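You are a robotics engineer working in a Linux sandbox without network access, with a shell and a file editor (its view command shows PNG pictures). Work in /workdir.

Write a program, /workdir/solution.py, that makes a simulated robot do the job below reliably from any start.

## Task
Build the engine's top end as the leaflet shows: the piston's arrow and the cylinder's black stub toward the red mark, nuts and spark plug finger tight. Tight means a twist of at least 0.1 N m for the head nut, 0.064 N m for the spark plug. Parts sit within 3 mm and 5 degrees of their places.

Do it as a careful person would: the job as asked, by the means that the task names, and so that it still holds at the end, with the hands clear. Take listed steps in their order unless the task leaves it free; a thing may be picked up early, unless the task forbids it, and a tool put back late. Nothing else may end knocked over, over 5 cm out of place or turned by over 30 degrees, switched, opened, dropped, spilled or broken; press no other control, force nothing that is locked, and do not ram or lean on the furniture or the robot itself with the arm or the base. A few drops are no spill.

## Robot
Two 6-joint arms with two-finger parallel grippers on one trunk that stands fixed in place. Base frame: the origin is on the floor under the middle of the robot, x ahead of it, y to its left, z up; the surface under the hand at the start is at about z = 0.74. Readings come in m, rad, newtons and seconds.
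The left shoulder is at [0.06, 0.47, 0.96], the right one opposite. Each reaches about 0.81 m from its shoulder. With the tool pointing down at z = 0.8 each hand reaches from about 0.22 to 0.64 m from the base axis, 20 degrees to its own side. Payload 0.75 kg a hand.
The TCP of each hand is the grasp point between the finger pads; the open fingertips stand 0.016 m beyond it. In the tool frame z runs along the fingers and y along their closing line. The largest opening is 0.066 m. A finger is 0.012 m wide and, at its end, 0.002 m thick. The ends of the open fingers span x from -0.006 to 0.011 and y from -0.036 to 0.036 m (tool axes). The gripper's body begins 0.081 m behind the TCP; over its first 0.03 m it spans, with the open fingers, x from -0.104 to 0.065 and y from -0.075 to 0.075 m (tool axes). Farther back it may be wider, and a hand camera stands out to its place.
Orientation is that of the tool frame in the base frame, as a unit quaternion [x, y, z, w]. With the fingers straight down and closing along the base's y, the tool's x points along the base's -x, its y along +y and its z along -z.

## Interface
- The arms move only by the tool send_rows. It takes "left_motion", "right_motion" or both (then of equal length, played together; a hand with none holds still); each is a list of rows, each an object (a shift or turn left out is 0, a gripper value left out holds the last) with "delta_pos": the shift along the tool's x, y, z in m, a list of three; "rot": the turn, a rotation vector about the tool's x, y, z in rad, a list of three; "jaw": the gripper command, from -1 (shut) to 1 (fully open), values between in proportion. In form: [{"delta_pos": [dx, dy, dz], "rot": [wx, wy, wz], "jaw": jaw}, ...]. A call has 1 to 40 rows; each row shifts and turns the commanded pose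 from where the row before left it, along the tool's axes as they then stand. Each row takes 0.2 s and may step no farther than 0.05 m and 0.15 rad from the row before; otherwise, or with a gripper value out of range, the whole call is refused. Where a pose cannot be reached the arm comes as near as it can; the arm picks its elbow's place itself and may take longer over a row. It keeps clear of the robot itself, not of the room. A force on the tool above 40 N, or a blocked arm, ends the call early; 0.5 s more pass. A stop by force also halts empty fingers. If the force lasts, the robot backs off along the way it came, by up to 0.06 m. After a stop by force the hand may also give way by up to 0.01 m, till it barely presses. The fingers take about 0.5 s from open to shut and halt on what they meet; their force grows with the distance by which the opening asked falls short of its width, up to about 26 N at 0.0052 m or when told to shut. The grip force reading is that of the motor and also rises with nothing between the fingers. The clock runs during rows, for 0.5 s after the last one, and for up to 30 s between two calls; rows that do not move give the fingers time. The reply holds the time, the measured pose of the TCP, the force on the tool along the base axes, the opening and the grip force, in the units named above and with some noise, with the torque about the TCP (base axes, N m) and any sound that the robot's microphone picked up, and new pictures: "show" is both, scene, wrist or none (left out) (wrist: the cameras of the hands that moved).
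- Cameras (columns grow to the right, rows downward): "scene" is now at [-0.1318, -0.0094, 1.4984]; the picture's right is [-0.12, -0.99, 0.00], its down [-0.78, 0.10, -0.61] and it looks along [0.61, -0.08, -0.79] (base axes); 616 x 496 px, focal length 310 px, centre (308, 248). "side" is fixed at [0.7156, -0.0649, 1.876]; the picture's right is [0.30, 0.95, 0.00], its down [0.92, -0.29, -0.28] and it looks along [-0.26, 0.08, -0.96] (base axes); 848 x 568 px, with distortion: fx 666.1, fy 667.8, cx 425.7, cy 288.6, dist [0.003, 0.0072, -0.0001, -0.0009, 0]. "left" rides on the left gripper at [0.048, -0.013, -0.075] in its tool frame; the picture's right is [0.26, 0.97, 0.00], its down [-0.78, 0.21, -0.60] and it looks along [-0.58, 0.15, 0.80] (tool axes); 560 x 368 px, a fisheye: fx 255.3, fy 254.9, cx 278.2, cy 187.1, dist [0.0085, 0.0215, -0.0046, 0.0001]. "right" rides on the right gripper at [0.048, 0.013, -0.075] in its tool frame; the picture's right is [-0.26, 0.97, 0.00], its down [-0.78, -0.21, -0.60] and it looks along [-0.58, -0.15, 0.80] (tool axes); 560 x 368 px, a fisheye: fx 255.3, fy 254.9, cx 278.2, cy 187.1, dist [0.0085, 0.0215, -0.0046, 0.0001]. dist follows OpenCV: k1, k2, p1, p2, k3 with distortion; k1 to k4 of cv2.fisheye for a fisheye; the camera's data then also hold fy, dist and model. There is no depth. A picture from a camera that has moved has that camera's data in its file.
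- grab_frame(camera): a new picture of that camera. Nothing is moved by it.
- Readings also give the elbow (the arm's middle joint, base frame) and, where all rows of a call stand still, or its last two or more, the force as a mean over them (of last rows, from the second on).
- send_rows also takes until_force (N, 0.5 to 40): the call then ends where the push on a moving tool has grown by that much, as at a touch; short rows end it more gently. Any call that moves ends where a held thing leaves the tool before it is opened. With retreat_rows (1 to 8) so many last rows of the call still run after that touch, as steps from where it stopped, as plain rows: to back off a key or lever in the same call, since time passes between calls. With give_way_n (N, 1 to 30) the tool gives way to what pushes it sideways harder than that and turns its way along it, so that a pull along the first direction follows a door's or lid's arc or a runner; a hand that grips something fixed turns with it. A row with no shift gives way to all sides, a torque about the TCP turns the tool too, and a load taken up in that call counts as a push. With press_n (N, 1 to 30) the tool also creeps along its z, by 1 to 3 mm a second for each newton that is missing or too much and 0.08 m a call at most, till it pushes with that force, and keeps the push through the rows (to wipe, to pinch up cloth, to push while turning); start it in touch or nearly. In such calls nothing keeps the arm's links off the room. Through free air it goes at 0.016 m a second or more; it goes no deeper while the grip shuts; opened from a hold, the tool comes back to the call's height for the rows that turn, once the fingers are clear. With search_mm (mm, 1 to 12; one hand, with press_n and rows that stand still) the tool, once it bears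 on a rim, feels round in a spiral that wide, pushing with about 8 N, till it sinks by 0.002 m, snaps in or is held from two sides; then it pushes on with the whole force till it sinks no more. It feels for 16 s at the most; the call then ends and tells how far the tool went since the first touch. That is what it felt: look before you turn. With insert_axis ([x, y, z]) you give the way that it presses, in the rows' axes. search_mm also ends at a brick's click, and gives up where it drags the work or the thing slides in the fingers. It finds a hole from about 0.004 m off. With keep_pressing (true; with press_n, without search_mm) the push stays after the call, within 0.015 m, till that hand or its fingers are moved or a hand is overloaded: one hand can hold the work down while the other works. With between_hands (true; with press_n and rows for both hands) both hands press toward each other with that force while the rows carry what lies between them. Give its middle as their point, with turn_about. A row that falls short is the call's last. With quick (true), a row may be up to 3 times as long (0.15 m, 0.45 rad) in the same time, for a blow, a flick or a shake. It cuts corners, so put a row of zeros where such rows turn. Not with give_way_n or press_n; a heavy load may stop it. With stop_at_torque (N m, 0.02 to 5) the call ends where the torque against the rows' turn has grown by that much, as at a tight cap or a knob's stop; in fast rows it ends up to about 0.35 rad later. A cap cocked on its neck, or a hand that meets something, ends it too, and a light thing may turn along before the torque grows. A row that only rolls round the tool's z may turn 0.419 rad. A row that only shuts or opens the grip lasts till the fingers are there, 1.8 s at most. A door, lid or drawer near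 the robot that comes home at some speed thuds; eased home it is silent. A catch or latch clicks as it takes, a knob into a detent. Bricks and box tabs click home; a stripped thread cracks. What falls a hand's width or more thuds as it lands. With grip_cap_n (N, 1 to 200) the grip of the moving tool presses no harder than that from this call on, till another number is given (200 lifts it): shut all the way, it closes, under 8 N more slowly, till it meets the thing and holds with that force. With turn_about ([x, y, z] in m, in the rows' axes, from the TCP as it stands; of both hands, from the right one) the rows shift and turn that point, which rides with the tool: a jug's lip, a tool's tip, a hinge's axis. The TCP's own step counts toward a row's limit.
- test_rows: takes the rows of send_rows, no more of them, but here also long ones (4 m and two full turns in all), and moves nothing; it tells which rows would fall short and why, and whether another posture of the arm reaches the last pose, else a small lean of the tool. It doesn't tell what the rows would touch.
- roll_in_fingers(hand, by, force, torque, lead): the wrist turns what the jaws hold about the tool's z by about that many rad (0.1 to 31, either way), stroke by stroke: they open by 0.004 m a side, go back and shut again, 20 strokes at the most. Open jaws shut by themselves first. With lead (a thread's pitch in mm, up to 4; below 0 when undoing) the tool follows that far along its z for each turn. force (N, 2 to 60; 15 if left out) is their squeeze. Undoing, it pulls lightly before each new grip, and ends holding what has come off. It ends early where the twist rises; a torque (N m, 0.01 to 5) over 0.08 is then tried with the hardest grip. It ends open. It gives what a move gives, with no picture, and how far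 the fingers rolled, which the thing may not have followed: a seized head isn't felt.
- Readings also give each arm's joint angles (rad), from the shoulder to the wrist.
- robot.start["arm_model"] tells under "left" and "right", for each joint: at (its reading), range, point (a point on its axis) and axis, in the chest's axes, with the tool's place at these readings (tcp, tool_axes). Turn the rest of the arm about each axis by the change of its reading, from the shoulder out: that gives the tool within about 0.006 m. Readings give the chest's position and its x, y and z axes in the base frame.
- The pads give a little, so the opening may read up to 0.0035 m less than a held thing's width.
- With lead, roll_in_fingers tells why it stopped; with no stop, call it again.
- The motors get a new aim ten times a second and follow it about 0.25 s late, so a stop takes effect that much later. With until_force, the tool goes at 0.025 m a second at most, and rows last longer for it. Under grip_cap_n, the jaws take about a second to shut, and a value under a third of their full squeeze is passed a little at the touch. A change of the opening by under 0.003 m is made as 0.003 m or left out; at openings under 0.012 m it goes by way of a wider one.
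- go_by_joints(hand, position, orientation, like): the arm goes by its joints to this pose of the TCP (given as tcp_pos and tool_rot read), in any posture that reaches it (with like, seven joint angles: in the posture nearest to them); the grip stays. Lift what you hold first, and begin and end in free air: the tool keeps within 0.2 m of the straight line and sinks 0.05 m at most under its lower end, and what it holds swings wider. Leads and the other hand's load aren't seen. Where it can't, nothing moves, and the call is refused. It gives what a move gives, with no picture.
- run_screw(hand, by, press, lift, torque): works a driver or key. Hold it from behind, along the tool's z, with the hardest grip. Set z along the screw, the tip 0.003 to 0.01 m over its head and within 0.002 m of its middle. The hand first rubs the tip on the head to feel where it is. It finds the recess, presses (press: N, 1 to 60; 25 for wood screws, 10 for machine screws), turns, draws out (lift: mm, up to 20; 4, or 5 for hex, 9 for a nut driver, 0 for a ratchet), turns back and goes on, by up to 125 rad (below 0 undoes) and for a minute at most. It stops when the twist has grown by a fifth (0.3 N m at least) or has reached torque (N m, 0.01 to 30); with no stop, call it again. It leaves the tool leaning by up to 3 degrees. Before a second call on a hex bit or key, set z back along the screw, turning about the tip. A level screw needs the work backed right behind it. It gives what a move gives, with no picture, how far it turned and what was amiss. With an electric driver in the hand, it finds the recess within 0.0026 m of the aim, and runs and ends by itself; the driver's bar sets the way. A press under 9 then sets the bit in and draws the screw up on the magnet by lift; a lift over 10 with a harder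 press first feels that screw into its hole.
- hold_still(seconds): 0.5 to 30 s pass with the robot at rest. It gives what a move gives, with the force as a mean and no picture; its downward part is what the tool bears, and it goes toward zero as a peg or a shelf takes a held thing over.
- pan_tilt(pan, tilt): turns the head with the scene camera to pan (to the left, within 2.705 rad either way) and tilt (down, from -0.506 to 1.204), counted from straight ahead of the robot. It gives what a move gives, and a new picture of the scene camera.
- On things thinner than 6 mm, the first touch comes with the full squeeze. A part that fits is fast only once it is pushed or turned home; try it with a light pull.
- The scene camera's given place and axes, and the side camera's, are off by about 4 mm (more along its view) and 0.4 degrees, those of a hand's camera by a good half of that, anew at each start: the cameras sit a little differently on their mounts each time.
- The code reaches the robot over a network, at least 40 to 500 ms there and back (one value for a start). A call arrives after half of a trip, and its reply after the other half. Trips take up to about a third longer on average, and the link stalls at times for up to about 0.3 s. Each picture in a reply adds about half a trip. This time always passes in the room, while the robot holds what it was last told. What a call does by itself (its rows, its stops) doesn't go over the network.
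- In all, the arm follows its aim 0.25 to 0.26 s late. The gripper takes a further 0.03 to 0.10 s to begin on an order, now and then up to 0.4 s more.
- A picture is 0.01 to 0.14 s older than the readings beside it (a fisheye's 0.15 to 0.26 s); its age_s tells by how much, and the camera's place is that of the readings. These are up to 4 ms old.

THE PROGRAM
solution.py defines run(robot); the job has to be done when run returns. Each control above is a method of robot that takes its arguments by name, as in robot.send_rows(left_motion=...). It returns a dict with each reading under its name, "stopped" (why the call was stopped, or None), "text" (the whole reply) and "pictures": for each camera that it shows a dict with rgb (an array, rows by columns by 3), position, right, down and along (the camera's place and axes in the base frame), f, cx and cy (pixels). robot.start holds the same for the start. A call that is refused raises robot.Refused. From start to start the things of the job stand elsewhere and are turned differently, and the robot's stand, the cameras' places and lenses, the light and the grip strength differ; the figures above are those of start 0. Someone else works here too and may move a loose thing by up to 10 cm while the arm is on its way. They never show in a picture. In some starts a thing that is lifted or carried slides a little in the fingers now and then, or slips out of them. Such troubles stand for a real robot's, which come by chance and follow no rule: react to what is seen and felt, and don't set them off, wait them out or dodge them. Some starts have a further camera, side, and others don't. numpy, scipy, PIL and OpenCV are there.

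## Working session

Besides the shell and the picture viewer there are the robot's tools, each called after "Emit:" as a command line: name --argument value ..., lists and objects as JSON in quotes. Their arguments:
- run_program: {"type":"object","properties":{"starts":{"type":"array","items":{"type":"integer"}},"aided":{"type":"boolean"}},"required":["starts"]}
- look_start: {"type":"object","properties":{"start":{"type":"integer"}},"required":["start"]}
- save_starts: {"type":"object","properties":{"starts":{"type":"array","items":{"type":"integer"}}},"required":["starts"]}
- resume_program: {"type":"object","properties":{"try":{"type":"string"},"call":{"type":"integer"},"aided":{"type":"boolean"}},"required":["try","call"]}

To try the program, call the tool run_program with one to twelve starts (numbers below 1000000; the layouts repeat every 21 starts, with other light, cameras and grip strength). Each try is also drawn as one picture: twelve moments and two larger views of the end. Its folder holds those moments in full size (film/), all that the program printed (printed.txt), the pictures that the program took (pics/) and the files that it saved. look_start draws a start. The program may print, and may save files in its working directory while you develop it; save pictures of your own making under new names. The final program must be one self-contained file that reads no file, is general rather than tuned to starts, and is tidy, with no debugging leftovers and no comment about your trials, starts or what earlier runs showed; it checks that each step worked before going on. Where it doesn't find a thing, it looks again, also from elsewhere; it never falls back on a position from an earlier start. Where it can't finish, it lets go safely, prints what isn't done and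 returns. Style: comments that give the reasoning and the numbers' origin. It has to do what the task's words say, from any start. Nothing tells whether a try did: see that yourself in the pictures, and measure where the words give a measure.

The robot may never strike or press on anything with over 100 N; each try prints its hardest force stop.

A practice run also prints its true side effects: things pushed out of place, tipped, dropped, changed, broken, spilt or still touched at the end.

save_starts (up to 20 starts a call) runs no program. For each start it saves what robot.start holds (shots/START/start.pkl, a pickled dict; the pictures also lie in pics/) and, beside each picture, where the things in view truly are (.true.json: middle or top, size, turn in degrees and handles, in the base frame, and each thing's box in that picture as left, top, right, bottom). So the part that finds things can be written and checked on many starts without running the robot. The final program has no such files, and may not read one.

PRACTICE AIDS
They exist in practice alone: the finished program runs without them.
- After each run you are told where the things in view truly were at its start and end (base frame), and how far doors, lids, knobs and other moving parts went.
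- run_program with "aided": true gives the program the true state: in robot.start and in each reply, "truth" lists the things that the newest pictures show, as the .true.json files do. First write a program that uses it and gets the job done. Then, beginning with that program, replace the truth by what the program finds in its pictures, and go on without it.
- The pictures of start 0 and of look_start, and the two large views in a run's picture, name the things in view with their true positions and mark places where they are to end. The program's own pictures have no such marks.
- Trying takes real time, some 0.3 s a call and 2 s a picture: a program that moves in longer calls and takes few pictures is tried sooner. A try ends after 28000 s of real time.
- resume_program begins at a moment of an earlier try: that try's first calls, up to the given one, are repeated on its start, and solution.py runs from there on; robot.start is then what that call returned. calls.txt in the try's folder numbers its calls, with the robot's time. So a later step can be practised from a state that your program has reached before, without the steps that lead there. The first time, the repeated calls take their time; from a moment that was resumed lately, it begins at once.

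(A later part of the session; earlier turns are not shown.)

```bash
cd /workdir; cat src/a_geom.py src/b_shape.py src/c_view.py src/d_parts.py
```

```text
from functools import lru_cache

import cv2
import numpy as np
from scipy.sparse.csgraph import dijkstra
from scipy.spatial.transform import Rotation

MM = 1e-3
DEG = np.pi / 180
X, Y, Z = np.eye(3)


# ----------------------------------------------------------------------------------------------
# Poses are 4 x 4 matrices.  A small change of pose is a six-vector (shift, turn) in the pose's
# own axes, and the doubt about a pose is the covariance of such a vector.
# ----------------------------------------------------------------------------------------------

def turn(v):
    return Rotation.from_rotvec(v).as_matrix()


def turn_of(R):
    return Rotation.from_matrix(R).as_rotvec()


def skew(v):
    return np.array([[0, -v[2], v[1]], [v[2], 0, -v[0]], [-v[1], v[0], 0]])


def about(axis, angle):
    """The turn by an angle, or the turns by many, about a unit axis."""
    angle, K = np.asarray(angle, float)[..., None, None], skew(axis)
    return np.eye(3) + np.sin(angle) * K + (1 - np.cos(angle)) * (K @ K)


def rx(angle):
    return about(X, angle)


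def ry(angle):
    return about(Y, angle)


def rz(angle):
    return about(Z, angle)


def pose(p=(0, 0, 0), R=np.eye(3)):
    T = np.zeros(np.broadcast_shapes(np.shape(p)[:-1], R.shape[:-2]) + (4, 4))
    T[..., :3, :3], T[..., :3, 3], T[..., 3, 3] = R, p, 1
    return T


def inv(T):
    back = T[..., :3, :3].swapaxes(-1, -2)
    return pose(-(back @ T[..., :3, 3:])[..., 0], back)


def carry(T, points):
    if T.ndim == 2:
        return np.asarray(points) @ T[:3, :3].T + T[:3, 3]
    return points @ T[:, :3, :3].swapaxes(1, 2) + T[:, None, :3, 3]


def shifted(T, by):
    return pose(T[..., :3, 3] + by, T[..., :3, :3])


def nudged(T, change):
    return T @ pose(change[:3], turn(change[3:]))


def change_between(A, B):
    D = inv(A) @ B
    return np.r_[D[:3, 3], turn_of(D[:3, :3])]


def adjoint(T):
    """Takes a small change given in the axes of T to the axes in which T itself is given."""
    A = np.zeros((6, 6))
    A[:3, :3] = A[3:, 3:] = T[:3, :3]
    A[:3, 3:] = skew(T[:3, 3]) @ T[:3, :3]
    return A


def doubt(mm, deg):
    return np.diag(np.r_[np.ones(3) * mm * MM, np.ones(3) * deg * DEG] ** 2)


def doubt_at(cov, T):
    """The doubt that a pose passes on to the frame T which rides on it."""
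    A = adjoint(inv(T))
    return A @ cov @ A.T


def between(A, B, share):
    """The pose that lies this share of the way from A to B."""
    step = turn_of(A[:3, :3].T @ B[:3, :3])
    return pose(A[:3, 3] + share * (B[:3, 3] - A[:3, 3]), A[:3, :3] @ turn(share * step))


def unit(v):
    return v / (np.linalg.norm(v, axis=-1, keepdims=True) + 1e-12)


def norm(v):
    return float(np.linalg.norm(v))


def angle_between(a, b):
    return float(np.arccos(np.clip(unit(a) @ unit(b), -1, 1)))


def wrap(a, period=2 * np.pi):
    return (a + period / 2) % period - period / 2


def heading(v):
    return float(np.arctan2(v[1], v[0]))


def swing(a, b):
    """The least turn that takes direction a to direction b."""
    return turn(unit(np.cross(a, b)) * angle_between(a, b))


# ----------------------------------------------------------------------------------------------
# Shapes: unions of convex prisms, with lines drawn on their faces.  Sizes are given in mm.
# ----------------------------------------------------------------------------------------------

def ring(d, n=40, at=(0, 0), phase=0.0):
    a = phase + np.arange(n) * 2 * np.pi / n
    return np.c_[np.cos(a), np.sin(a)] * d / 2 + at


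def hexagon(flats):
    """Corners on the x axis, so two of the flats face along y."""
    return ring(flats / np.cos(np.pi / 6), 6)


def box(lx, ly, r=0.0, at=(0, 0)):
    signs = np.array([[1, 1], [-1, 1], [-1, -1], [1, -1]])
    arcs = []
    for k, s in enumerate(signs):
        a = (k + np.linspace(0, 1, 7 if r else 1)) * np.pi / 2
        arcs.append(s * [lx / 2 - r, ly / 2 - r] + r * np.c_[np.cos(a), np.sin(a)])
    return np.vstack(arcs) + at


ALONG_X = pose(R=ry(np.pi / 2))
ALONG_Y = pose(R=rx(-np.pi / 2))


class Shape:
    """Holds points along all edges, each with its direction and the normals of its two faces."""

    def __init__(self):
        self.pieces, self.solids = [], []

    def _line(self, a, b, face_a, face_b, frame, solid, smooth=False, dark=0):
        n = max(1, round(norm(b - a) / 0.7))
        R = frame[:3, :3]
        points = (a + (b - a) * ((np.arange(n) + 0.5) / n)[:, None]) @ R.T + frame[:3, 3]
        same = np.r_[R @ (b - a) / n * MM, R @ face_a, R @ face_b, solid, smooth, dark]
        self.pieces.append(np.c_[points * MM, np.tile(same, (n, 1))])

    def block(self, low, top, frame=np.eye(4), edges='tbs', dark=0):
        """A convex solid between two loops of corners.  `edges` names those to look for: top,
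        bottom, sides, and with 'o' only where they are the solid's outline."""
        middle = np.vstack([low, top]).mean(0)

        def outward(normals, anchors):
            return unit(normals) * np.sign((normals * (anchors - middle)).sum(-1, keepdims=True))

        sides = outward(np.cross(np.roll(low, -1, 0) - low, top - low), low)
        caps = [outward(np.cross(v, np.roll(v, -1, 0)).sum(0), v[0]) for v in (top, low)]
        me = len(self.solids)
        for level, cap, letter in zip((top, low), caps, 'tb'):
            if letter in edges:
                for a, b, side in zip(level, np.roll(level, -1, 0), sides):
                    self._line(a, b, cap, side, frame, me, 'o' in edges, dark * (letter == 't'))
        if 's' in edges:
            for a, b, left, right in zip(low, top, np.roll(sides, 1, 0), sides):
                self._line(a, b, left, right, frame, me, 'o' in edges or left @ right > 0.8)
        few = slice(None, None, len(low) // 12 if len(low) > 30 else 1)
        normals = np.vstack([sides[few], *caps]) @ frame[:3, :3].T
        anchors = carry(frame, np.vstack([low[few], top[:1], low[:1]])) * MM
        corners = carry(frame, np.vstack([low[few], top[few]])) * MM
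        self.solids.append((normals, (normals * anchors).sum(1), corners))
        return self

    def prism(self, outline, z0, z1, frame=np.eye(4), edges='tbs', taper=1.0, dark=0):
        """An outline drawn out from z0 to z1; `taper` scales its top end."""
        middle = outline.mean(0)
        low = np.c_[outline, np.full(len(outline), z0)]
        top = np.c_[middle + (outline - middle) * taper, np.full(len(outline), z1)]
        return self.block(low, top, frame, edges, dark)

    def mark(self, outline, z, frame=np.eye(4), dark=1):
        """A hole's rim or a drawing on the last prism; dark: 1 if darker inside, -1 if lighter."""
        points = np.c_[outline, np.full(len(outline), z)]
        for a, b in zip(points, np.roll(points, -1, 0)):
            self._line(a, b, Z, Z, frame, len(self.solids) - 1, dark=dark)
        return self

    def ribs(self, outline, heights):
        """Lines round the last prism; they run together from above, so they count as facing down."""
        for a, b in zip(outline, np.roll(outline, -1, 0)):
            face = 0.8 * unit(np.cross(np.r_[b - a, 0], Z)) - 0.6 * Z
            for z in heights:
                self._line(np.r_[a, z], np.r_[b, z], face, face, np.eye(4), len(self.solids) - 1)
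        return self

    def done(self):
        rows = np.vstack([np.zeros((0, 15)), *self.pieces])
        self.point, self.step = rows[:, 0:3], rows[:, 3:6]
        self.face_a, self.face_b = rows[:, 6:9], rows[:, 9:12]
        self.solid, self.smooth, self.dark = rows[:, 12].astype(int), rows[:, 13] > 0, rows[:, 14]
        self.corners = np.vstack([c for _, _, c in self.solids])
        self.low, self.high = self.corners.min(0), self.corners.max(0)
        self.middle, self.radius = (self.low + self.high) / 2, norm(self.high - self.low) / 2
        return self

    def hides(self, eye, points, grow, own=None):
        """Which points lie behind or in the shape (grown by `grow`), seen from `eye`."""
        hidden = np.zeros(len(points), bool)
        rays = points - eye
        for k, (normals, offsets, _) in enumerate(self.solids):
            rate = rays @ normals.T
            rate[np.abs(rate) < 1e-12] = 1e-12
            t = (offsets + grow - normals @ eye) / rate
            enter = np.where(rate < 0, t, 0.0).max(1)
            leave = np.where(rate > 0, t, 1.0).min(1)
            hit = (enter < leave) & (enter > 0)         # a camera isn't hidden by its own housing
            hidden |= hit if own is None else hit & (own != k)
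        return hidden

    def distance(self, points, limit):
        """Distance of points from the shape, up to a limit.  It comes out too small beside the
        shape's edges, which errs to safety."""
        found = np.full(len(points), limit)
        for normals, offsets, corners in self.solids:
            near = np.flatnonzero(((points > corners.min(0) - limit)
                                   & (points < corners.max(0) + limit)).all(1))
            found[near] = np.minimum(found[near], (points[near] @ normals.T - offsets).max(1))
        return found

# ----------------------------------------------------------------------------------------------
# Pictures, and the fitting of a shape's edges to them.  Poses here are in the camera's frame.
# ----------------------------------------------------------------------------------------------

EDGE_CONTRAST = 5.0     # grey levels per pixel at which an edge counts half; grain stays below 2
DIRECTIONS = 8


def sample(image, uv):
    uv = uv.astype(np.float32)
    flat = uv.reshape(-1, uv.shape[-2], 2)
    out = cv2.remap(image, flat[..., 0], flat[..., 1], cv2.INTER_LINEAR)
    return out.reshape(uv.shape[:-1] + image.shape[2:])


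def grown(mask, pixels):
    return cv2.dilate(mask.astype(np.uint8), np.ones((2 * pixels + 1,) * 2)) > 0


class View:
    def __init__(self, picture):
        self.rgb = np.asarray(picture['rgb'], np.uint8)
        u, _, vt = np.linalg.svd(np.array([picture[k] for k in ('right', 'down', 'along')]).T)
        self.told = pose(picture['position'], u @ vt)
        self.T = self.told
        self.f = np.array([picture['f'], picture.get('fy', picture['f'])], float)
        self.c = np.array([picture['cx'], picture['cy']], float) - 0.5
        self.fisheye = picture.get('model') == 'fisheye'
        self.k = np.asarray(picture['dist'], float)[:4] if self.fisheye else np.zeros(4)
        self.height, self.width = self.rgb.shape[:2]
        self.soft = cv2.GaussianBlur(self.rgb.astype(np.float32), (0, 0), 0.6)
        # Brass is as bright as the table but holds less blue, so yellowness is a fourth channel.
        green, blue = self.soft[..., 1], self.soft[..., 2]
        self.yellow = (green - blue) / (green + blue + 30)
        channels = np.dstack([self.soft, 300 * cv2.GaussianBlur(self.yellow, (0, 0), 0.5)]) * 1.1
        self.gx = cv2.Scharr(channels, -1, 1, 0, scale=1 / 32)
        self.gy = cv2.Scharr(channels, -1, 0, 1, scale=1 / 32)
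        self.clear = np.zeros((self.height, self.width), np.uint8)
        self.clear[3:-3, 3:-3] = 1
        if self.fisheye:
            # The lens blacks out the corners, from about 1.1 rad off its axis.
            v, u = np.mgrid[:self.height, :self.width]
            self.clear[np.hypot(u - self.c[0], v - self.c[1]) > 1.06 * self.f[0]] = 0
        self.covers = []
        self._maps = {}

    def _bend(self, angle):
        a2, k = angle * angle, self.k
        return 1 + a2 * (k[0] + a2 * (k[1] + a2 * (k[2] + a2 * k[3])))

    def pixel(self, points):
        if not self.fisheye:
            return points[..., :2] / np.maximum(points[..., 2:], 1e-3) * self.f + self.c
        r = np.hypot(points[..., 0], points[..., 1]) + 1e-12
        angle = np.minimum(np.arctan2(r, points[..., 2]), 1.6)
        return points[..., :2] * (angle * self._bend(angle) / r)[..., None] * self.f + self.c

    def ray(self, uv):
        xy = (np.asarray(uv, float) - self.c) / self.f
        if not self.fisheye:
            return unit(np.concatenate([xy, np.ones_like(xy[..., :1])], -1))
        r = np.linalg.norm(xy, axis=-1, keepdims=True) + 1e-12
        angle = r
        for _ in range(6):
            angle = r / self._bend(angle)
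        return np.concatenate([xy * np.sin(angle) / r, np.cos(angle)], -1)

    def project(self, points):
        """Pixels of points of the base frame."""
        return self.pixel(carry(inv(self.T), points))

    def on_level(self, uv, z):
        """Where the rays of these pixels meet the height z."""
        rays = self.ray(uv) @ self.T[:3, :3].T
        reach = (z - self.T[2, 3]) / np.minimum(rays[..., 2], -1e-3)
        return self.T[:3, 3] + rays * reach[..., None]

    def shows(self, uv):
        u = np.clip(np.rint(uv[..., 0]).astype(int), 0, self.width - 1)
        v = np.clip(np.rint(uv[..., 1]).astype(int), 0, self.height - 1)
        return self.clear[v, u] > 0

    def covered(self, covers, margin, level=-1.0):
        """The pixels within a margin of these shapes, as far as they stand above a height."""
        v, u = np.mgrid[1.5:self.height:4, 1.5:self.width:4]
        ends = carry(inv(self.T), self.on_level(np.c_[u.ravel(), v.ravel()], level))
        mask = np.zeros(u.size, np.uint8)
        for shape, T in covers:
            middle = carry(T, shape.middle)
            near = (unit(ends) @ middle) ** 2 > middle @ middle - shape.radius ** 2
            mask[near] |= shape.hides(inv(T)[:3, 3], carry(inv(T), ends[near]), 0.0)
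        return grown(cv2.resize(mask.reshape(u.shape), (self.width, self.height),
                                interpolation=cv2.INTER_NEAREST), margin)

    def outline(self, shape, T):
        """The pixels that a small shape fills."""
        mask = np.zeros((self.height, self.width), np.uint8)
        for _, _, corners in shape.solids:
            cv2.fillConvexPoly(mask, cv2.convexHull(np.rint(self.pixel(carry(T, corners))).astype(np.int32)), 1)
        return mask > 0

    def blank(self, mask):
        self.clear[mask] = 0

    def keep_covers_near(self, middle, radius):
        """Forgets the covers that can't hide anything of this ball."""
        def near(shape, T):
            centre = carry(T, shape.middle)
            share = np.clip(centre @ middle / (middle @ middle), 0, 1)
            return norm(centre - share * middle) < shape.radius + radius * share + 0.01
        self.covers = [cover for cover in self.covers if near(*cover)]

    def edges(self, shape, T, spacing=3.0):
        """The shape's edge points in sight: their numbers, pixels and normals in the picture."""
        eye = inv(T)[:3, 3]
        to_eye = unit(eye - shape.point)
        a, b = (to_eye * shape.face_a).sum(1), (to_eye * shape.face_b).sum(1)
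        i = np.flatnonzero(np.where(shape.smooth, a * b < 0, np.maximum(a, b) > 0.08))
        uv = self.pixel(carry(T, shape.point[i]))
        along = self.pixel(carry(T, shape.point[i] + shape.step[i])) - uv
        length = np.linalg.norm(along, axis=1)
        keep = (np.diff(np.cumsum(length) // spacing, prepend=-1) > 0) & self.shows(uv)
< truncated lines 370-419 >
...one], np.clip(uv[:, 1:] + dv, 0, self.height - 1),
                         np.clip(uv[:, :1] + du, 0, self.width - 1)].mean(0)
            best = np.argmax(score)
            middle = uv.mean(0)
            R = swing(self.ray(middle), self.ray(middle + [du[best], dv[best]]))
            found.append((float(score[best]), pose(R=R) @ T))
        return sorted(found, key=lambda f: -f[0])

    def match(self, shape, T, width, spacing=3.0):
        """For each edge point: where, along its normal, the picture's edge lies, and how surely.

        All edges within three widths are weighed by contrast and nearness, against a constant
        that stands for "no edge here"; so clutter and hidden stretches pull little.
        """
        i, uv, normal = self.edges(shape, T, spacing)
        if len(i) < 6:
            return None
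        offsets = np.arange(-np.ceil(3 * width + 1), np.ceil(3 * width + 1) + 0.1, 1.0)
        grid = uv[:, None] + normal[:, None] * offsets[:, None]
        g = self.strength(grid, normal, shape.dark[i]) * self.shows(grid)
        before, peak, after = g[:, :-2], g[:, 1:-1], g[:, 2:]
        is_peak = (peak > before) & (peak >= after)
        at = offsets[1:-1] + 0.5 * (before - after) / np.minimum(before - 2 * peak + after, -1e-6)
        at = np.where(is_peak, at, 0.0)
        good = is_peak * peak ** 2 / (peak ** 2 + EDGE_CONTRAST ** 2)
        weight = good * np.exp(-0.5 * (at / width) ** 2)
        total = weight.sum(1)
        return i, normal, (weight * at).sum(1) / (total + 1e-9), total / (total + 0.15), total

    def slopes(self, points, normal, T):
        """How far edge points move along their normals for each of the six changes of T."""
        q = carry(T, points)
        uv = self.pixel(q)
        J = np.stack([((self.pixel(q + 1e-5 * axis) - uv) * normal).sum(1) * 1e5
                      for axis in T[:3, :3].T], 1)
        return np.c_[J, np.cross(points, J)]

    def fit(self, shape, T, cov, prior=None, width=3.0):
        """Draws the pose T onto the picture's edges, held by `cov` to `prior` (or to T)."""
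        prior = T if prior is None else prior
        hold = np.linalg.inv(cov)
        widths = [w for w in (5.0, 4.0, 3.0, 2.3, 1.7, 1.3, 1.0) if w <= width] + [0.8] * 3
        for w in widths:
            found = self.match(shape, T, w)
            if found is None:
                return Fit(prior, cov, 0.0, 0)
            i, normal, miss, weight, total = found
            J = self.slopes(shape.point[i], normal, T)
            # Neighbours along an edge share their error, so each counts as good to a pixel only.
            info = J.T @ (J * weight[:, None]) / max(w, 1.0) ** 2
            pull = J.T @ (weight * miss) / max(w, 1.0) ** 2
            T = nudged(T, np.linalg.solve(info + hold, pull + hold @ change_between(T, prior)))
        return Fit(T, np.linalg.inv(info + hold), float(np.minimum(total, 1).mean()), len(i))


class Fit:
    """A fitted pose with its doubt; `score` is the share of its `count` edge points that match."""

    def __init__(self, T, cov, score, count):
        self.T, self.cov, self.score, self.count = T, cov, score, count
        self.surprise, self.good = 0.0, False


# ----------------------------------------------------------------------------------------------
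# The work.  All sizes were measured in the hands' pictures, in mm.  The engine's frame stands on
# the table under the middle of its plate, with x toward the red mark.  A part's frame is that
# which it has on the engine, with the origin in the middle of its underside.
# ----------------------------------------------------------------------------------------------

TABLE = 0.74
PLATE, BOARD = 8.0, 10.0                    # thickness of the engine's plate and of a parts board
DECK, EYE, STUD_TOP = 92.2, 125.3, 172.8    # heights of the deck, the rod's eye and the studs' ends
STUDS = [(26.0 * a, 20.5 * b) for a in (1, -1) for b in (1, -1)]
SHEET = 1.2                                 # thickness of a gasket
HEAD_TOP, BOSS = 15.2, 21.6                 # heights of the head's top face and of the plug's seat
PLUG_THREAD = 10.4                          # length of the plug's thread
GASKET_REST = (-60, -55)                    # where on its board a gasket lies, on two blocks
PIN_HOLE = 16.0                             # height of the pin's hole in the piston
OUTLINE = box(80, 58, 6.6)                  # shared by the deck, the gaskets, cylinder and head
UNDER = pose(R=rx(np.pi))
DOWN = np.diag([-1.0, 1, -1])               # the tool with its fingers down, closing along y


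def pierced(shape, z, hole, dark):
    for stud in STUDS:
        shape.mark(ring(hole, 24, stud), z, dark=dark)
    return shape


def engine_shape():
    s = Shape().prism(box(190, 140), 0, PLATE, edges='tbo', dark=1)
    s.mark(np.array([[61.7, -22.9], [91, 0], [61.7, 22.9]]), 8.2, dark=0)
    for a, b in np.sign(STUDS):
        s.mark(ring(16.5, 24, (83 * a, 58 * b)), 9.3, dark=-1)
    for a, b in np.sign(STUDS):
        s.prism(ring(12, 12, (83 * a, 58 * b)), PLATE, 15, edges='')
    s.prism(box(104, 46), PLATE, 22, edges='')
    s.prism(ring(80, 12), -29, 29, pose((0, 0, 48)) @ ALONG_Y, edges='')
    s.prism(ring(30, 12), -39, 39, pose((0, 0, 48)) @ ALONG_Y, edges='')
    s.prism(ring(13, 12), -54, 54, pose((0, 0, 48)) @ ALONG_Y, edges='')
    s.prism(box(80.4, 58.3, 6.8), 45, DECK, edges='t', dark=-1).mark(ring(36.3), DECK)
    for stud in STUDS:
        s.prism(ring(7.2, 32, stud), DECK, STUD_TOP - 2, edges='s')
        s.prism(ring(7.2, 32, stud), STUD_TOP - 2, STUD_TOP, edges='tso', taper=0.65)
    eye = pose((0, 0, EYE)) @ ALONG_Y
    s.prism(ring(17.2), -6, 6, eye).mark(ring(11.3), 6, eye, 0).mark(ring(11.3), 6, eye @ UNDER, 0)
    return s.prism(box(10.2, 5.8), DECK, EYE - 8, edges='s').done()


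def gasket_shape(bore):
    s = Shape().prism(OUTLINE, 0, SHEET, edges='t').mark(ring(bore), SHEET, dark=0)
    return pierced(s, SHEET, 8.8, 0).done()


def piston_shape():
    s = Shape().prism(ring(35.4), 0, 31.6, edges='bs')
    for side in (ALONG_Y, inv(ALONG_Y)):
        s.mark(ring(10.4, 24), 17.3, pose((0, 0, PIN_HOLE)) @ side)
    s.prism(ring(35.4), 31.6, 34, edges='tbs', taper=0.92)
    arrow = [(13, 0), (1.7, 8), (1.7, 2.5), (-11.4, 2.5), (-11.4, -2.5), (1.7, -2.5), (1.7, -8)]
    return s.mark(np.array(arrow), 34).done()


def pin_shape():
    """Unlike the other parts it has its origin in its middle, and its axis along x."""
    s = Shape().prism(ring(9.9, 32), -14.4, 14.4, ALONG_X, edges='s')
    for end in (ALONG_X, inv(ALONG_X)):
        s.prism(ring(9.9, 32), 14.4, 16, end, edges='tbso', taper=0.66).mark(ring(5.3, 24), 16, end)
    return s.done()


def cylinder_shape():
    s = pierced(Shape().prism(OUTLINE, 0, 54).mark(ring(35.5), 54), 54, 8.4, 1)
    return s.prism(ring(21, 24), 40, 50, pose((0, 0, 20.5)) @ ALONG_X, edges='ts').done()


def cylinder_walls():
    """The same with its bore, into which a finger may reach."""
    s = Shape()
    for side in (-1, 1):
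        s.prism(box(22, 58, at=(29 * side, 0)), 0, 54).prism(box(80, 14, at=(0, 22 * side)), 0, 54)
    return s.done()


def head_shape():
    s = Shape().prism(OUTLINE, 0, HEAD_TOP).ribs(OUTLINE, (2.8, 6, 9, 12.4))
    pierced(s, HEAD_TOP, 8.8, 1).prism(ring(22.3), HEAD_TOP, BOSS).mark(ring(11), BOSS)
    for x in (-26, 26):
        for y in (-6.9, 0, 6.9):
            s.prism(box(25.5, 1.1, at=(x, y)), HEAD_TOP, BOSS, edges='tso')
    return s.done()


def nut_shape():
    s = Shape().prism(ring(16.6, 32), 0, 1, edges='bso').mark(ring(7.8, 24), 0, UNDER)
    s.prism(ring(16.6, 32), 1, 3.2, edges='', taper=0.78).prism(hexagon(12.8), 2.9, 15.4)
    return s.prism(hexagon(12.8), 15.4, 16, edges='', taper=0.87).mark(hexagon(7.5), 16).done()


def plug_shape():
    s = Shape().prism(ring(9.3, 24), 0, PLUG_THREAD, edges='bs')
    s.prism(ring(14.6, 24), PLUG_THREAD, 15.6, edges='bs').prism(hexagon(16), 15.6, 26.8)
    s.prism(ring(12.6, 24), 26.8, 42, edges='s', taper=0.93).prism(ring(10.8, 24), 42, 52.4, edges='ts')
    return s.prism(ring(3.9, 24), 52.4, 62, edges='tso').done()


def board_shape(rest, height):
    """A parts board with the two blocks under its gasket, and a rest for another part."""
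    s = Shape().prism(box(230, 210), 0, BOARD, edges='t')
    for x in (-30, 30):
        s.prism(box(12, 36, at=np.add(GASKET_REST, (x, 0))), BOARD, 22, edges='')
    return s.prism(rest, BOARD, height, edges='').done()


def leaflet_shape():
    """An A3 sheet that leans back on a prop; x runs backward from the middle of its foot."""
    side = np.array([(-10, 0), (130, 275), (200, 0)])
    s = Shape().block(*(np.insert(side, 1, y, axis=1) for y in (-215, 215)), edges='')
    return s.mark(box(297, 420, at=(148.5, 0)), 0.3, pose(R=ry(-63 * DEG)), dark=-1).done()


ENGINE, LEAFLET = engine_shape(), leaflet_shape()
PIN_BOARD = board_shape(box(16, 18.5, at=(60, -52)), 20.5)
PLUG_BOARD = board_shape(ring(22, 12, (60, 55)), 26)
PLUG_RING = Shape().prism(ring(22, 12, (60, 55)), BOARD, 26).done()


# The hand, in the tool's frame.  The fingers' inner faces lean, so that they pinch at their tips.
FINGER = np.array([[8.39, 16.46], [-1.54, 16.13], [-25.8, -51], [19.7, -41]])       # x and z
KNUCKLE = np.array([[19, -37], [-26, -45], [-28.5, -52], [-19, -80], [18, -80], [26, -52]])
TIP = np.array([3.4, 0, 16.3]) * MM
FULL_OPENING = 0.066


def finger_faces(z):
    """How far a finger's inner and outer face stand off the half opening, at this z."""
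    return -0.035 + 0.101 * (17 - z), 1.42 + 0.446 * (17 - z)


@lru_cache(maxsize=32)
def hand_shape(opening_mm):
    s = Shape()
    for side in (-1, 1):
        for outline, faces, edges in ((FINGER, finger_faces(FINGER[:, 1]), 'tbso'),
                                      (KNUCKLE, np.outer([6.5, 26], np.ones(6)), '')):
            s.block(*(np.c_[outline[:, 0], side * (opening_mm / 2 + y), outline[:, 1]]
                      for y in faces), edges=edges)
    s.prism(box(56, 150), -112, -81, edges='').prism(box(60, 64), -225, -112, edges='')
    s.prism(box(76, 46, at=(-66, 0)), -135, -81, edges='')
    return s.prism(box(30, 50, at=(50, 0)), -115, -81, edges='').done()


def hand_balls():
    """Balls (x, y, z, radius, finger) that fill the hand; finger is -1 or 1, and 0 for its body."""
    balls = []
    for z in (16, 14, 11.5, 8.5, 5, 1, -4, -10, -17, -25, -34):
        inner, outer = finger_faces(z)
        x0, x1 = (np.interp(-z, -FINGER[k, 1], FINGER[k, 0]) for k in ([1, 2], [0, 3]))
        r = (outer - inner) / 2
        row = [(x, inner + r, min(z, 16.3 - r), r) for x in np.linspace(x0 + r, x1 - r, 4 if z > 0 else 3)]
        row += [(x, inner, z, 0) for x in (x0, x1)]
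        balls += [(x, side * y, z, r, side) for x, y, z, r in row for side in (-1, 1)]
    balls += [(x, side * 16, z, 12, side) for x in (-16, 0, 15) for z in (-49, -68) for side in (-1, 1)]
    balls += [(x, y, -97, 17, 0) for x in (-12, 12) for y in (-60, -36, -12, 12, 36, 60)]
    balls += [(x, y, -100, 19, 0) for x in (-87, -66) for y in (-8, 8)]
    balls += [(-80, 0, -120, 22, 0), (-45, 0, -118, 16, 0), (42, 0, -108, 16, 0)]
    balls += [(53, y, -84, 14, 0) for y in (-13, 13)]
    balls += [(0, 0, z, 36, 0) for z in (-138, -168, -200)]
    return np.array(balls, float) * [MM, MM, MM, MM, 1]


HAND_BALLS = hand_balls()


def grips(points, azimuths, pitches, bite, width, cost=0.0):
    """Grips in a part's frame: fingers down on a point, pitched about their closing line, then
    turned about the part's z.  The fingertips go `bite` mm beyond the point."""
    pad = pose(bite * MM * Z - TIP)
    return [(pose(np.array(point) * MM, rz(a * DEG) @ ry(-p * DEG) @ DOWN) @ pad, width * MM, cost)
            for point in points for a in azimuths for p in pitches]


class Kind:
    """What is known of a kind of part: its shape and colour, the turns that leave it the same, the
    ways it may lie, the force in N to hold it with, and its grips (tool pose, width between the
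    fingers, and how poor a grip it is)."""

    def __init__(self, name, shape, colour, turns, rests, squeeze, *grips, walls=None):
        self.name, self.shape, self.colour, self.squeeze = name, shape, colour, squeeze
        self.walls = walls or shape
        self.turns, self.rests = pose(R=turns), pose(R=np.vstack(rests)) @ pose(-shape.middle)
        self.grips, self.widths, self.costs = map(np.array, zip(*sum(grips, [])))
        self.openings = np.minimum(self.widths + 0.014, FULL_OPENING)
        points = np.vstack([shape.corners, shape.point])
        self.skin = points[np.unique(np.rint(points / 0.012), axis=0, return_index=True)[1]]


def spun(step, span=360):
    return rz(np.arange(0, span, step) * DEG)


def lying(rolls):
    """On its side, with these turns about its own axis, and pointing any way."""
    return np.vstack(spun(12)[:, None] @ ry(np.pi / 2) @ rolls)


PITCHES, ALL_PITCHES = range(-35, 56, 5), range(-130, 131, 10)
SHEET_GRIPS = [grips([(x, 0, SHEET / 2)], (0, 180), PITCHES, 4, 58, (x / 20) ** 2) for x in (-24, -12, 0, 12, 24)]
BASE_GASKET = Kind('base gasket', gasket_shape(37.8), 'green', spun(180), [spun(6, 180)], 10, *SHEET_GRIPS)
HEAD_GASKET = Kind('head gasket', gasket_shape(36.5), 'copper', spun(180), [spun(6, 180)], 10, *SHEET_GRIPS)
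PISTON = Kind('piston', piston_shape(), 'grey', spun(360), [spun(12), lying(spun(90))], 200,
              grips([(0, 0, 28.5)], range(0, 360, 10), range(-20, 66, 5), 2.5, 35.4))
PIN = Kind('pin', pin_shape(), 'grey', np.vstack(spun(180)[:, None] @ rx(np.arange(0, 360, 15) * DEG)),
           [spun(10, 180)], 200, grips([(-11, 0, 0), (11, 0, 0)], (0, 180), range(-35, 66, 5), 2.5, 10))
CYLINDER = Kind('cylinder', cylinder_shape(), 'grey', spun(360), [spun(6)], 200,
                grips([(0, 0, 45)], (0, 180), PITCHES, 10, 58),
                grips([(-28.9, 0, 47), (28.9, 0, 47)], (90, 270), PITCHES, 4, 23, 3.0), walls=cylinder_walls())
HEAD = Kind('head', head_shape(), 'grey', spun(180), [spun(6, 180)], 200,
            *(grips([(x, 0, 11)], (0, 180), PITCHES, 3, 58, (x / 10) ** 2) for x in (-10, 0, 10)),
            *(grips([(0, 0, HEAD_TOP + 1.8 + 5 * abs(np.sin(p * DEG)))], range(0, 360, 10), [p], 0, 22.2, 3.0)
              for p in range(-60, 71, 5)))
NUT = Kind('nut', nut_shape(), 'brass', spun(60), [spun(10, 60), lying(spun(30, 60)), spun(15, 60) @ rx(np.pi)], 200,
           grips([(0, 0, 11)], range(0, 360, 60), ALL_PITCHES, 2, 13),
           grips([(0, 0, 10)], range(30, 360, 60), ALL_PITCHES, 2, 15, 2.0))
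PLUG = Kind('plug', plug_shape(), 'grey', spun(60), [lying(spun(30, 60))], 200,
            grips([(0, 0, 22)], range(0, 360, 60), ALL_PITCHES, 2.5, 16),
            grips([(0, 0, 35)], range(0, 360, 15), range(-110, 111, 10), 3, 12.2, 0.5))
# The large ones come first, so that no small part is seen in a large one's details.
PARTS = [CYLINDER, HEAD, BASE_GASKET, HEAD_GASKET, PISTON, PLUG, PIN] + [NUT] * len(STUDS)
```

```bash
cd /workdir; sed -n 118,178p src/c_view.py; cat src/e_arm.py src/f_belief.py src/g_motion.py
```

```text
        a, b = (to_eye * shape.face_a).sum(1), (to_eye * shape.face_b).sum(1)
        i = np.flatnonzero(np.where(shape.smooth, a * b < 0, np.maximum(a, b) > 0.08))
        uv = self.pixel(carry(T, shape.point[i]))
        along = self.pixel(carry(T, shape.point[i] + shape.step[i])) - uv
        length = np.linalg.norm(along, axis=1)
        keep = (np.diff(np.cumsum(length) // spacing, prepend=-1) > 0) & self.shows(uv)
        i, uv, along = i[keep], uv[keep], unit(along[keep])
        keep = ~shape.hides(eye, shape.point[i], -0.15 * MM, shape.solid[i])
        for other, where in self.covers:
            back = inv(where)
            keep &= ~other.hides(back[:3, 3], carry(back @ T, shape.point[i]), 0.0)
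        # An outline runs anticlockwise, so on a face in sight this normal points out of it.
        return i[keep], uv[keep], np.c_[-along[keep, 1], along[keep, 0]]

    def strength(self, uv, normal, dark):
        """How strong an edge with this normal is at these pixels (one row for each normal)."""
        gx, gy = sample(self.gx, uv), sample(self.gy, uv)
        nx, ny = normal[:, 0, None, None], normal[:, 1, None, None]
        across, along = gx * nx + gy * ny, gy * nx - gx * ny
        power = np.sqrt((across ** 2).mean(-1)) - 0.7 * np.sqrt((along ** 2).mean(-1))
        wrong_way = across[..., :3].sum(-1) * dark[:, None] < 0
        return np.maximum(power, 0) * np.where(wrong_way, 0.25, 1.0)

    def direction_maps(self, spread):
        """For each of eight normals: how good an edge lies within `spread` pixels (0 to 1)."""
        if spread not in self._maps:
            xx, yy = (self.gx ** 2).mean(2), (self.gy ** 2).mean(2)
            xy = (self.gx * self.gy).mean(2)
            maps = []
            for a in np.arange(DIRECTIONS) * np.pi / DIRECTIONS:
                c, s = np.cos(a), np.sin(a)
                across = np.maximum(c * c * xx + 2 * c * s * xy + s * s * yy, 0)
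                power = np.sqrt(across) - 1.2 * np.sqrt(np.maximum(xx + yy - across, 0))
                power = np.maximum(power, 0) ** 2
                good = (power / (power + EDGE_CONTRAST ** 2)).astype(np.float32)
                if spread:
                    good = cv2.dilate(good, np.ones((2 * spread + 1,) * 2, np.uint8))
                good = cv2.GaussianBlur(good, (0, 0), 0.5 + spread / 2)
                maps.append(np.where(self.clear > 0, good, 0.25))
            self._maps[spread] = np.array(maps, np.float32)
        return self._maps[spread]

    def scan(self, shape, guesses, reach, spread=1, points=160):
        """Slides each guessed pose over the picture by up to `reach` pixels; the best come first."""
        maps = self.direction_maps(spread)
        line = np.arange(-(reach // (spread + 1)), reach // (spread + 1) + 1) * (spread + 1)
        du, dv = (g.ravel().astype(int) for g in np.meshgrid(line, line))
        found = []
        for T in guesses:
            _, uv, normal = self.edges(shape, T, 2.0)
            if len(uv) < 8:
                continue
            few = slice(None, None, len(uv) // points + 1)
            uv, normal = np.rint(uv[few]).astype(int), normal[few]
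            k = np.rint(np.arctan2(normal[:, 1], normal[:, 0]) / np.pi * DIRECTIONS).astype(int)
            score = maps[(k % DIRECTIONS)[:, None], np.clip(uv[:, 1:] + dv, 0, self.height - 1),
                         np.clip(uv[:, :1] + du, 0, self.width - 1)].mean(0)
            best = np.argmax(score)
            middle = uv.mean(0)
            R = swing(self.ray(middle), self.ray(middle + [du[best], dv[best]]))
            found.append((float(score[best]), pose(R=R) @ T))

# ----------------------------------------------------------------------------------------------
# The arms' geometry, from robot.start["arm_model"].  Joints: waist, shoulder, elbow, forearm roll,
# wrist pitch and wrist roll; the left arm's readings are mirrored to match the right's.
# ----------------------------------------------------------------------------------------------

SHOULDER = {'left': np.array([0.06, 0.47, 0.96]), 'right': np.array([0.06, -0.47, 0.96])}
MIRROR = {'left': np.array([-1, 1, 1, -1, 1, -1]), 'right': np.ones(6)}
UPPER_ARM, KINK = np.hypot(0.3, 0.05955), np.arctan2(0.05955, 0.3)
FOREARM, WRIST_TO_TCP = 0.3, 0.1997


def links(side, q):
    """Poses of the upper arm (at the shoulder), forearm (at the elbow) and tool, for any many q."""
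    q = np.moveaxis(q, -1, 0)
    upper, fore = rz(q[0]) @ ry(q[1] + KINK), rz(q[0]) @ ry(q[1] + q[2])
    elbow = SHOULDER[side] + upper[..., 2] * UPPER_ARM
    R = fore @ rz(q[3]) @ ry(q[4]) @ rz(q[5])
    tcp = elbow + fore[..., 2] * FOREARM + R[..., 2] * WRIST_TO_TCP
    return pose(SHOULDER[side], upper), pose(elbow, fore), pose(tcp, R)


def tool_pose(side, q):
    return links(side, q)[2]


def joint_slopes(side, q, point=None):
    """How a point on the tool shifts, and the tool turns, for each joint (6 x 6, base axes)."""
    upper, fore, tool = links(side, q)
    wrist = tool[:3, 3] - tool[:3, 2] * WRIST_TO_TCP
    axes = np.array([Z, upper[:3, 1], upper[:3, 1], fore[:3, 2],
                     fore[:3, :3] @ rz(q[3]) @ Y, tool[:3, 2]])
    origins = np.array([upper[:3, 3], upper[:3, 3], fore[:3, 3], wrist, wrist, wrist])
    return np.c_[np.cross(axes, (tool[:3, 3] if point is None else point) - origins), axes].T


def joints_for(side, T):
    """Joint angles for tool poses; out of reach the elbow is straight."""
    w = T[..., :3, 3] - T[..., :3, 2] * WRIST_TO_TCP - SHOULDER[side]
    cosine = ((w * w).sum(-1) - UPPER_ARM ** 2 - FOREARM ** 2) / (2 * UPPER_ARM * FOREARM)
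    bend = np.arccos(np.clip(cosine, -1, 1))
    waist = np.arctan2(w[..., 1], w[..., 0])
    lean = (np.arctan2(np.hypot(w[..., 0], w[..., 1]), w[..., 2])
            - np.arctan2(FOREARM * np.sin(bend), UPPER_ARM + FOREARM * np.cos(bend)))
    M = (rz(waist) @ ry(lean + bend)).swapaxes(-1, -2) @ T[..., :3, :3]
    return np.stack([waist, lean - KINK, bend + KINK, np.arctan2(M[..., 1, 2], M[..., 0, 2]),
                     np.arccos(np.clip(M[..., 2, 2], -1, 1)), np.arctan2(M[..., 2, 1], -M[..., 2, 0])], -1)


def strain(q):
    """What a posture costs: nothing in the middle of the joints' ranges, infinite beyond them.

    The elbow keeps 0.25 rad from straight, for the controller stops just short of that; the
    shoulder doesn't lean back to the stand; the wrist stays bent, for the controller can't take it
    through straight.  A stretched arm follows badly, and its friction reads as a large force.
    """
    room = np.stack([q[..., 2] - KINK - 0.25, 2.75 - q[..., 2], q[..., 1] + 0.4, 1.2 - q[..., 1],
                     2.9 - np.abs(q[..., 3]), 2.05 - q[..., 4], q[..., 4] - 0.2,
                     2.9 - np.abs(q[..., 5]), 1.75 - np.abs(q[..., 0])], -1)
    cost = (np.maximum(1 - room / 0.4, 0) ** 2).sum(-1) + 0.05 * np.abs(q[..., 3]) ** 2
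    cost += 3 * np.maximum(1 - room[..., 0] / 0.8, 0) ** 2
    return np.where(room.min(-1) < 0, np.inf, cost)


def gravity_torques(side, q):
    """On each joint, N m; the links' masses are rough, for a fitted factor goes with them."""
    _, fore, tool = links(side, q)
    elbow, tcp = fore[:3, 3], tool[:3, 3]
    masses = [((SHOULDER[side] + elbow) / 2, 0.9, 2), (elbow + fore[:3, 2] * FOREARM / 2, 0.6, 3),
              (tcp - tool[:3, 2] * 0.12, 0.9, 6)]
    return sum(-9.81 * kg * joint_slopes(side, q, point)[2] * (np.arange(6) < carried_by)
               for point, kg, carried_by in masses)

# ----------------------------------------------------------------------------------------------
# What is believed: one Kalman filter over the errors of the arms, the cameras' mounts and the
# poses of all things.  Each fit of a shape to a picture is a measurement of it, so that every
# look at the engine also tells more of where the hand truly is.
# ----------------------------------------------------------------------------------------------

class Belief:
    def __init__(self):
        self.P, self.members = np.zeros((0, 0)), []

    def enrol(self, member, cov):
        member.slot = slice(len(self.P), len(self.P) + len(cov))
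        self.P = np.pad(self.P, (0, len(cov)))
        self.members.append(member)
        self.forget(member, cov)

    def forget(self, member, cov):
        self.P[member.slot], self.P[:, member.slot] = 0, 0
        self.P[member.slot, member.slot] = cov

    def relative(self, viewer, frame):
        """The pose of a frame as seen from another, and how it depends on the filter's state."""
        M = inv(viewer.T) @ frame.T
        return M, frame.slopes(len(self.P)) - adjoint(inv(M)) @ viewer.slopes(len(self.P))

    def doubt_between(self, viewer, frame):
        J = self.relative(viewer, frame)[1]
        return J @ self.P @ J.T

    def update(self, J, before, change, after):
        """A measurement moved the quantity J x by `change`, and took its doubt from before to after."""
        gain = np.linalg.solve(before, J @ self.P).T
        self.P -= gain @ (before - after) @ gain.T
        self.P = (self.P + self.P.T) / 2
        step = gain @ change
        for member in self.members:
            member.absorb(step[member.slot])

    def tell(self, frame, rows, misses, sigmas):
        """Measures some components of a frame's change of pose directly."""
        J = np.asarray(rows) @ frame.slopes(len(self.P))
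        own = J @ self.P @ J.T
        self.update(J, own + np.diag(np.square(sigmas)), np.asarray(misses), np.zeros_like(own))


class Frame:
    """A doubtful pose that stands in the room or rides on a parent frame."""

    def __init__(self, belief, local, cov, parent=None):
        self.belief, self.local, self.parent = belief, local, parent
        belief.enrol(self, cov)

    @property
    def T(self):
        return self.local if self.parent is None else self.parent.T @ self.local

    def slopes(self, size):
        J = np.zeros((6, size))
        if self.parent is not None:
            J = adjoint(inv(self.local)) @ self.parent.slopes(size)
        J[:, self.slot] += np.eye(6)
        return J

    def absorb(self, change):
        self.local = nudged(self.local, change)

    def set(self, local, cov, parent=None):
        self.local, self.parent = local, parent
        self.belief.forget(self, cov)

    def loosen(self, cov):
        self.belief.P[self.slot, self.slot] += cov


class Thing(Frame):
    """`trust` rises with each sighting and falls with each miss; at 0 its place isn't known."""

    def __init__(self, belief, shape, kind=None):
        super().__init__(belief, np.eye(4), doubt(1, 1))
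        self.shape, self.kind, self.trust = shape, kind, 0

    @property
    def middle(self):
        return carry(self.T, self.shape.middle)

# ----------------------------------------------------------------------------------------------
# Moving an arm.  Its true joint angles are those read, plus a fixed offset, plus a sag that grows
# with the torque of gravity, plus a slop that changes as it travels.  Friction holds each joint
# until its command is ahead by a certain play, so the command leads on the side that it moves to.
# ----------------------------------------------------------------------------------------------

OFFSET = np.array([1.5, 1.5, 1.5, 2.5, 2.0, 3.0]) * DEG     # the tool is off by 2 to 6 degrees
SAG = np.array([0.0, 2.0, 5.0, 5.0, 5.0, 0.0]) * 1e-3       # rad per N m; mean and spread alike
SLOP = np.array([0.7, 0.9, 1.3, 2.5, 2.2, 3.0]) * 1e-3      # rad, what the other two leave over
SLOP_TRAVEL = 0.3                                           # rad of travel in which it is renewed
PLAY = np.array([2.0, 5.5, 6.5, 5.0, 4.0, 3.5]) * 1e-3      # rad to either side, and for the
PLAY_BY_LOAD = np.array([0, 1.7, 0, 0, 0, 0]) * 1e-3        # shoulder more for each N m it bears
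STIFFNESS = np.array([150.0, 110, 250, 35, 60, 12])         # N m per rad, from the torque readings
ROW_LIMITS = np.array([0.048, 0.145])                       # m and rad, just under the interface's
GENTLE = 0.08       # share of those limits at which the arm stops without overshooting
LINK = Shape().prism(box(76, 76), -30, 300, edges='').done()


class Trouble(Exception):
    """A step that didn't work; it may be tried anew."""


class Arm:
    def __init__(self, belief, side, start):
        self.belief, self.side = belief, side
        self.error = np.r_[np.zeros(6), SAG * 0.7, np.zeros(6)]
        belief.enrol(self, np.diag(np.r_[OFFSET, SAG + 1e-6, SLOP] ** 2))
        self.held, self.grasp, self.width = None, None, 0.0     # a part, its pose in the tool's frame
        self.q, self.way_out = None, None       # way_out: a pose to back off to, among guides
        self.read(start)
        self.lead = np.array([0, -0.008, 0, 0, 0, 0])       # the arm rests a little below its command
        self.halt()
        self.lens = View(start['pictures'][side])
        mount = inv(tool_pose(side, self.q)) @ self.lens.told
        self.camera = Frame(belief, mount, doubt(2.5, 0.3), self)
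        self.lens.blank(self.lens.covered([(hand_shape(66), inv(mount))], 12))

    def read(self, reply):
        """Takes in the readings.  The joints read in steps of 1.5 mrad but the TCP and the elbow
        to 0.1 mm, so all are fitted together."""
        side = self.side
        coarse = np.array(reply[side + '_joint angles'])[[0, 1, 3, 4, 5, 6]] * MIRROR[side]
        _, fore, tool = links(side, coarse)
        R = Rotation.from_quat(reply[side + '_tool_rot']).as_matrix()
        misses = np.r_[reply[side + '_tcp_pos'] - tool[:3, 3], turn_of(R @ tool[:3, :3].T),
                       reply[side + '_elbow'] - fore[:3, 3], np.zeros(6)]
        elbow = joint_slopes(side, coarse, fore[:3, 3])[:3] * (np.arange(6) < 2)
        slopes = np.vstack([joint_slopes(side, coarse), elbow, np.eye(6)])
        weights = 1 / np.repeat([0.1e-3, 0.8e-3, 0.1e-3, 0.55e-3], [3, 3, 3, 6])
        q = coarse + np.linalg.lstsq(slopes * weights[:, None], misses * weights, rcond=None)[0]
        if self.q is not None:
            self._renew_slop(np.exp(-norm(q - self.q) / SLOP_TRAVEL / 2))
        self.q, self.gravity = q, gravity_torques(side, q)
        self.opening = reply[side + '_grip_width']
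        self.torque = np.array(reply[side + '_ft_torque'])
        self._pose = None

    def _renew_slop(self, kept):
        P, i = self.belief.P, np.arange(self.slot.stop - 6, self.slot.stop)
        P[i] *= kept
        P[:, i] *= kept
        P[i, i] += SLOP ** 2 * (1 - kept ** 2)
        self.error[12:] *= kept

    @property
    def bias(self):
        return self.error[:6] + self.error[6:12] * self.gravity + self.error[12:]

    @property
    def true_q(self):
        return self.q + self.bias

    @property
    def T(self):
        if self._pose is None:
            self._pose = tool_pose(self.side, self.true_q)
        return self._pose

    def slopes(self, size):
        own = adjoint(pose(R=self.T[:3, :3].T)) @ joint_slopes(self.side, self.true_q)
        J = np.zeros((6, size))
        J[:, self.slot] = np.c_[own, own * self.gravity, own]
        return J

    def absorb(self, change):
        self.error, self._pose = self.error + change, None

    @property
    def shape(self):
        return hand_shape(round(self.opening / MM, 1))

    def body(self, q=None):
        """The arm as shapes with their poses, to keep clear of and to look past."""
        upper, fore, tool = links(self.side, self.true_q if q is None else q)
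        return [(self.shape, tool), (LINK, fore), (LINK, upper)]

    def strain(self, q):
        return strain(q - self.error[:6])

    def halt(self):
        """Takes note that the command now lies where the arm is."""
        self.aim, self.meant, self.way = self.q.copy(), self.true_q, np.zeros(6)

    def play(self, q):
        return PLAY + PLAY_BY_LOAD * np.abs(gravity_torques(self.side, q))

    def rows_to(self, aim, pace):
        """Rows that take the command to these joint angles, at a share of the top speed."""
        count = 1
        while True:
            poses = tool_pose(self.side, np.linspace(self.aim, aim, count + 1))
            steps = np.array([change_between(a, b) for a, b in zip(poses, poses[1:])])
            sizes = np.linalg.norm(steps.reshape(-1, 2, 3), axis=2) / ROW_LIMITS
            size = max(sizes.max(), np.abs(aim - self.aim).max() / count / 0.2) / pace
            if size <= 1:
                self.aim = aim
                return [{'delta_pos': s[:3].tolist(), 'rot': s[3:].tolist()} for s in steps]
            count = max(count + 1, int(count * size))

    def rows_along(self, path, pace, force=np.zeros(3)):
        """Rows that take the true joints along a path, pressing with a force (N, base axes).

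        Where joints turn round, a row of its own takes up most of their play first, so that all
        set out together.
        """
        rows, ahead = [], self.lead - self.bias
        ahead += joint_slopes(self.side, path[-1])[:3].T @ force / STIFFNESS
        for goal in path:
            way = np.where(np.abs(goal - self.meant) > 0.2e-3, np.sign(goal - self.meant), self.way)
            play = self.play(goal)
            if (np.abs(way - self.way) * play).max() > 0.012:
                rows += self.rows_to(self.meant + ahead + (0.85 * way + 0.15 * self.way) * play,
                                     max(pace, 2 * GENTLE))
            rows += self.rows_to(goal + ahead + way * play, pace)
            self.meant, self.way = goal, way
        return rows
```

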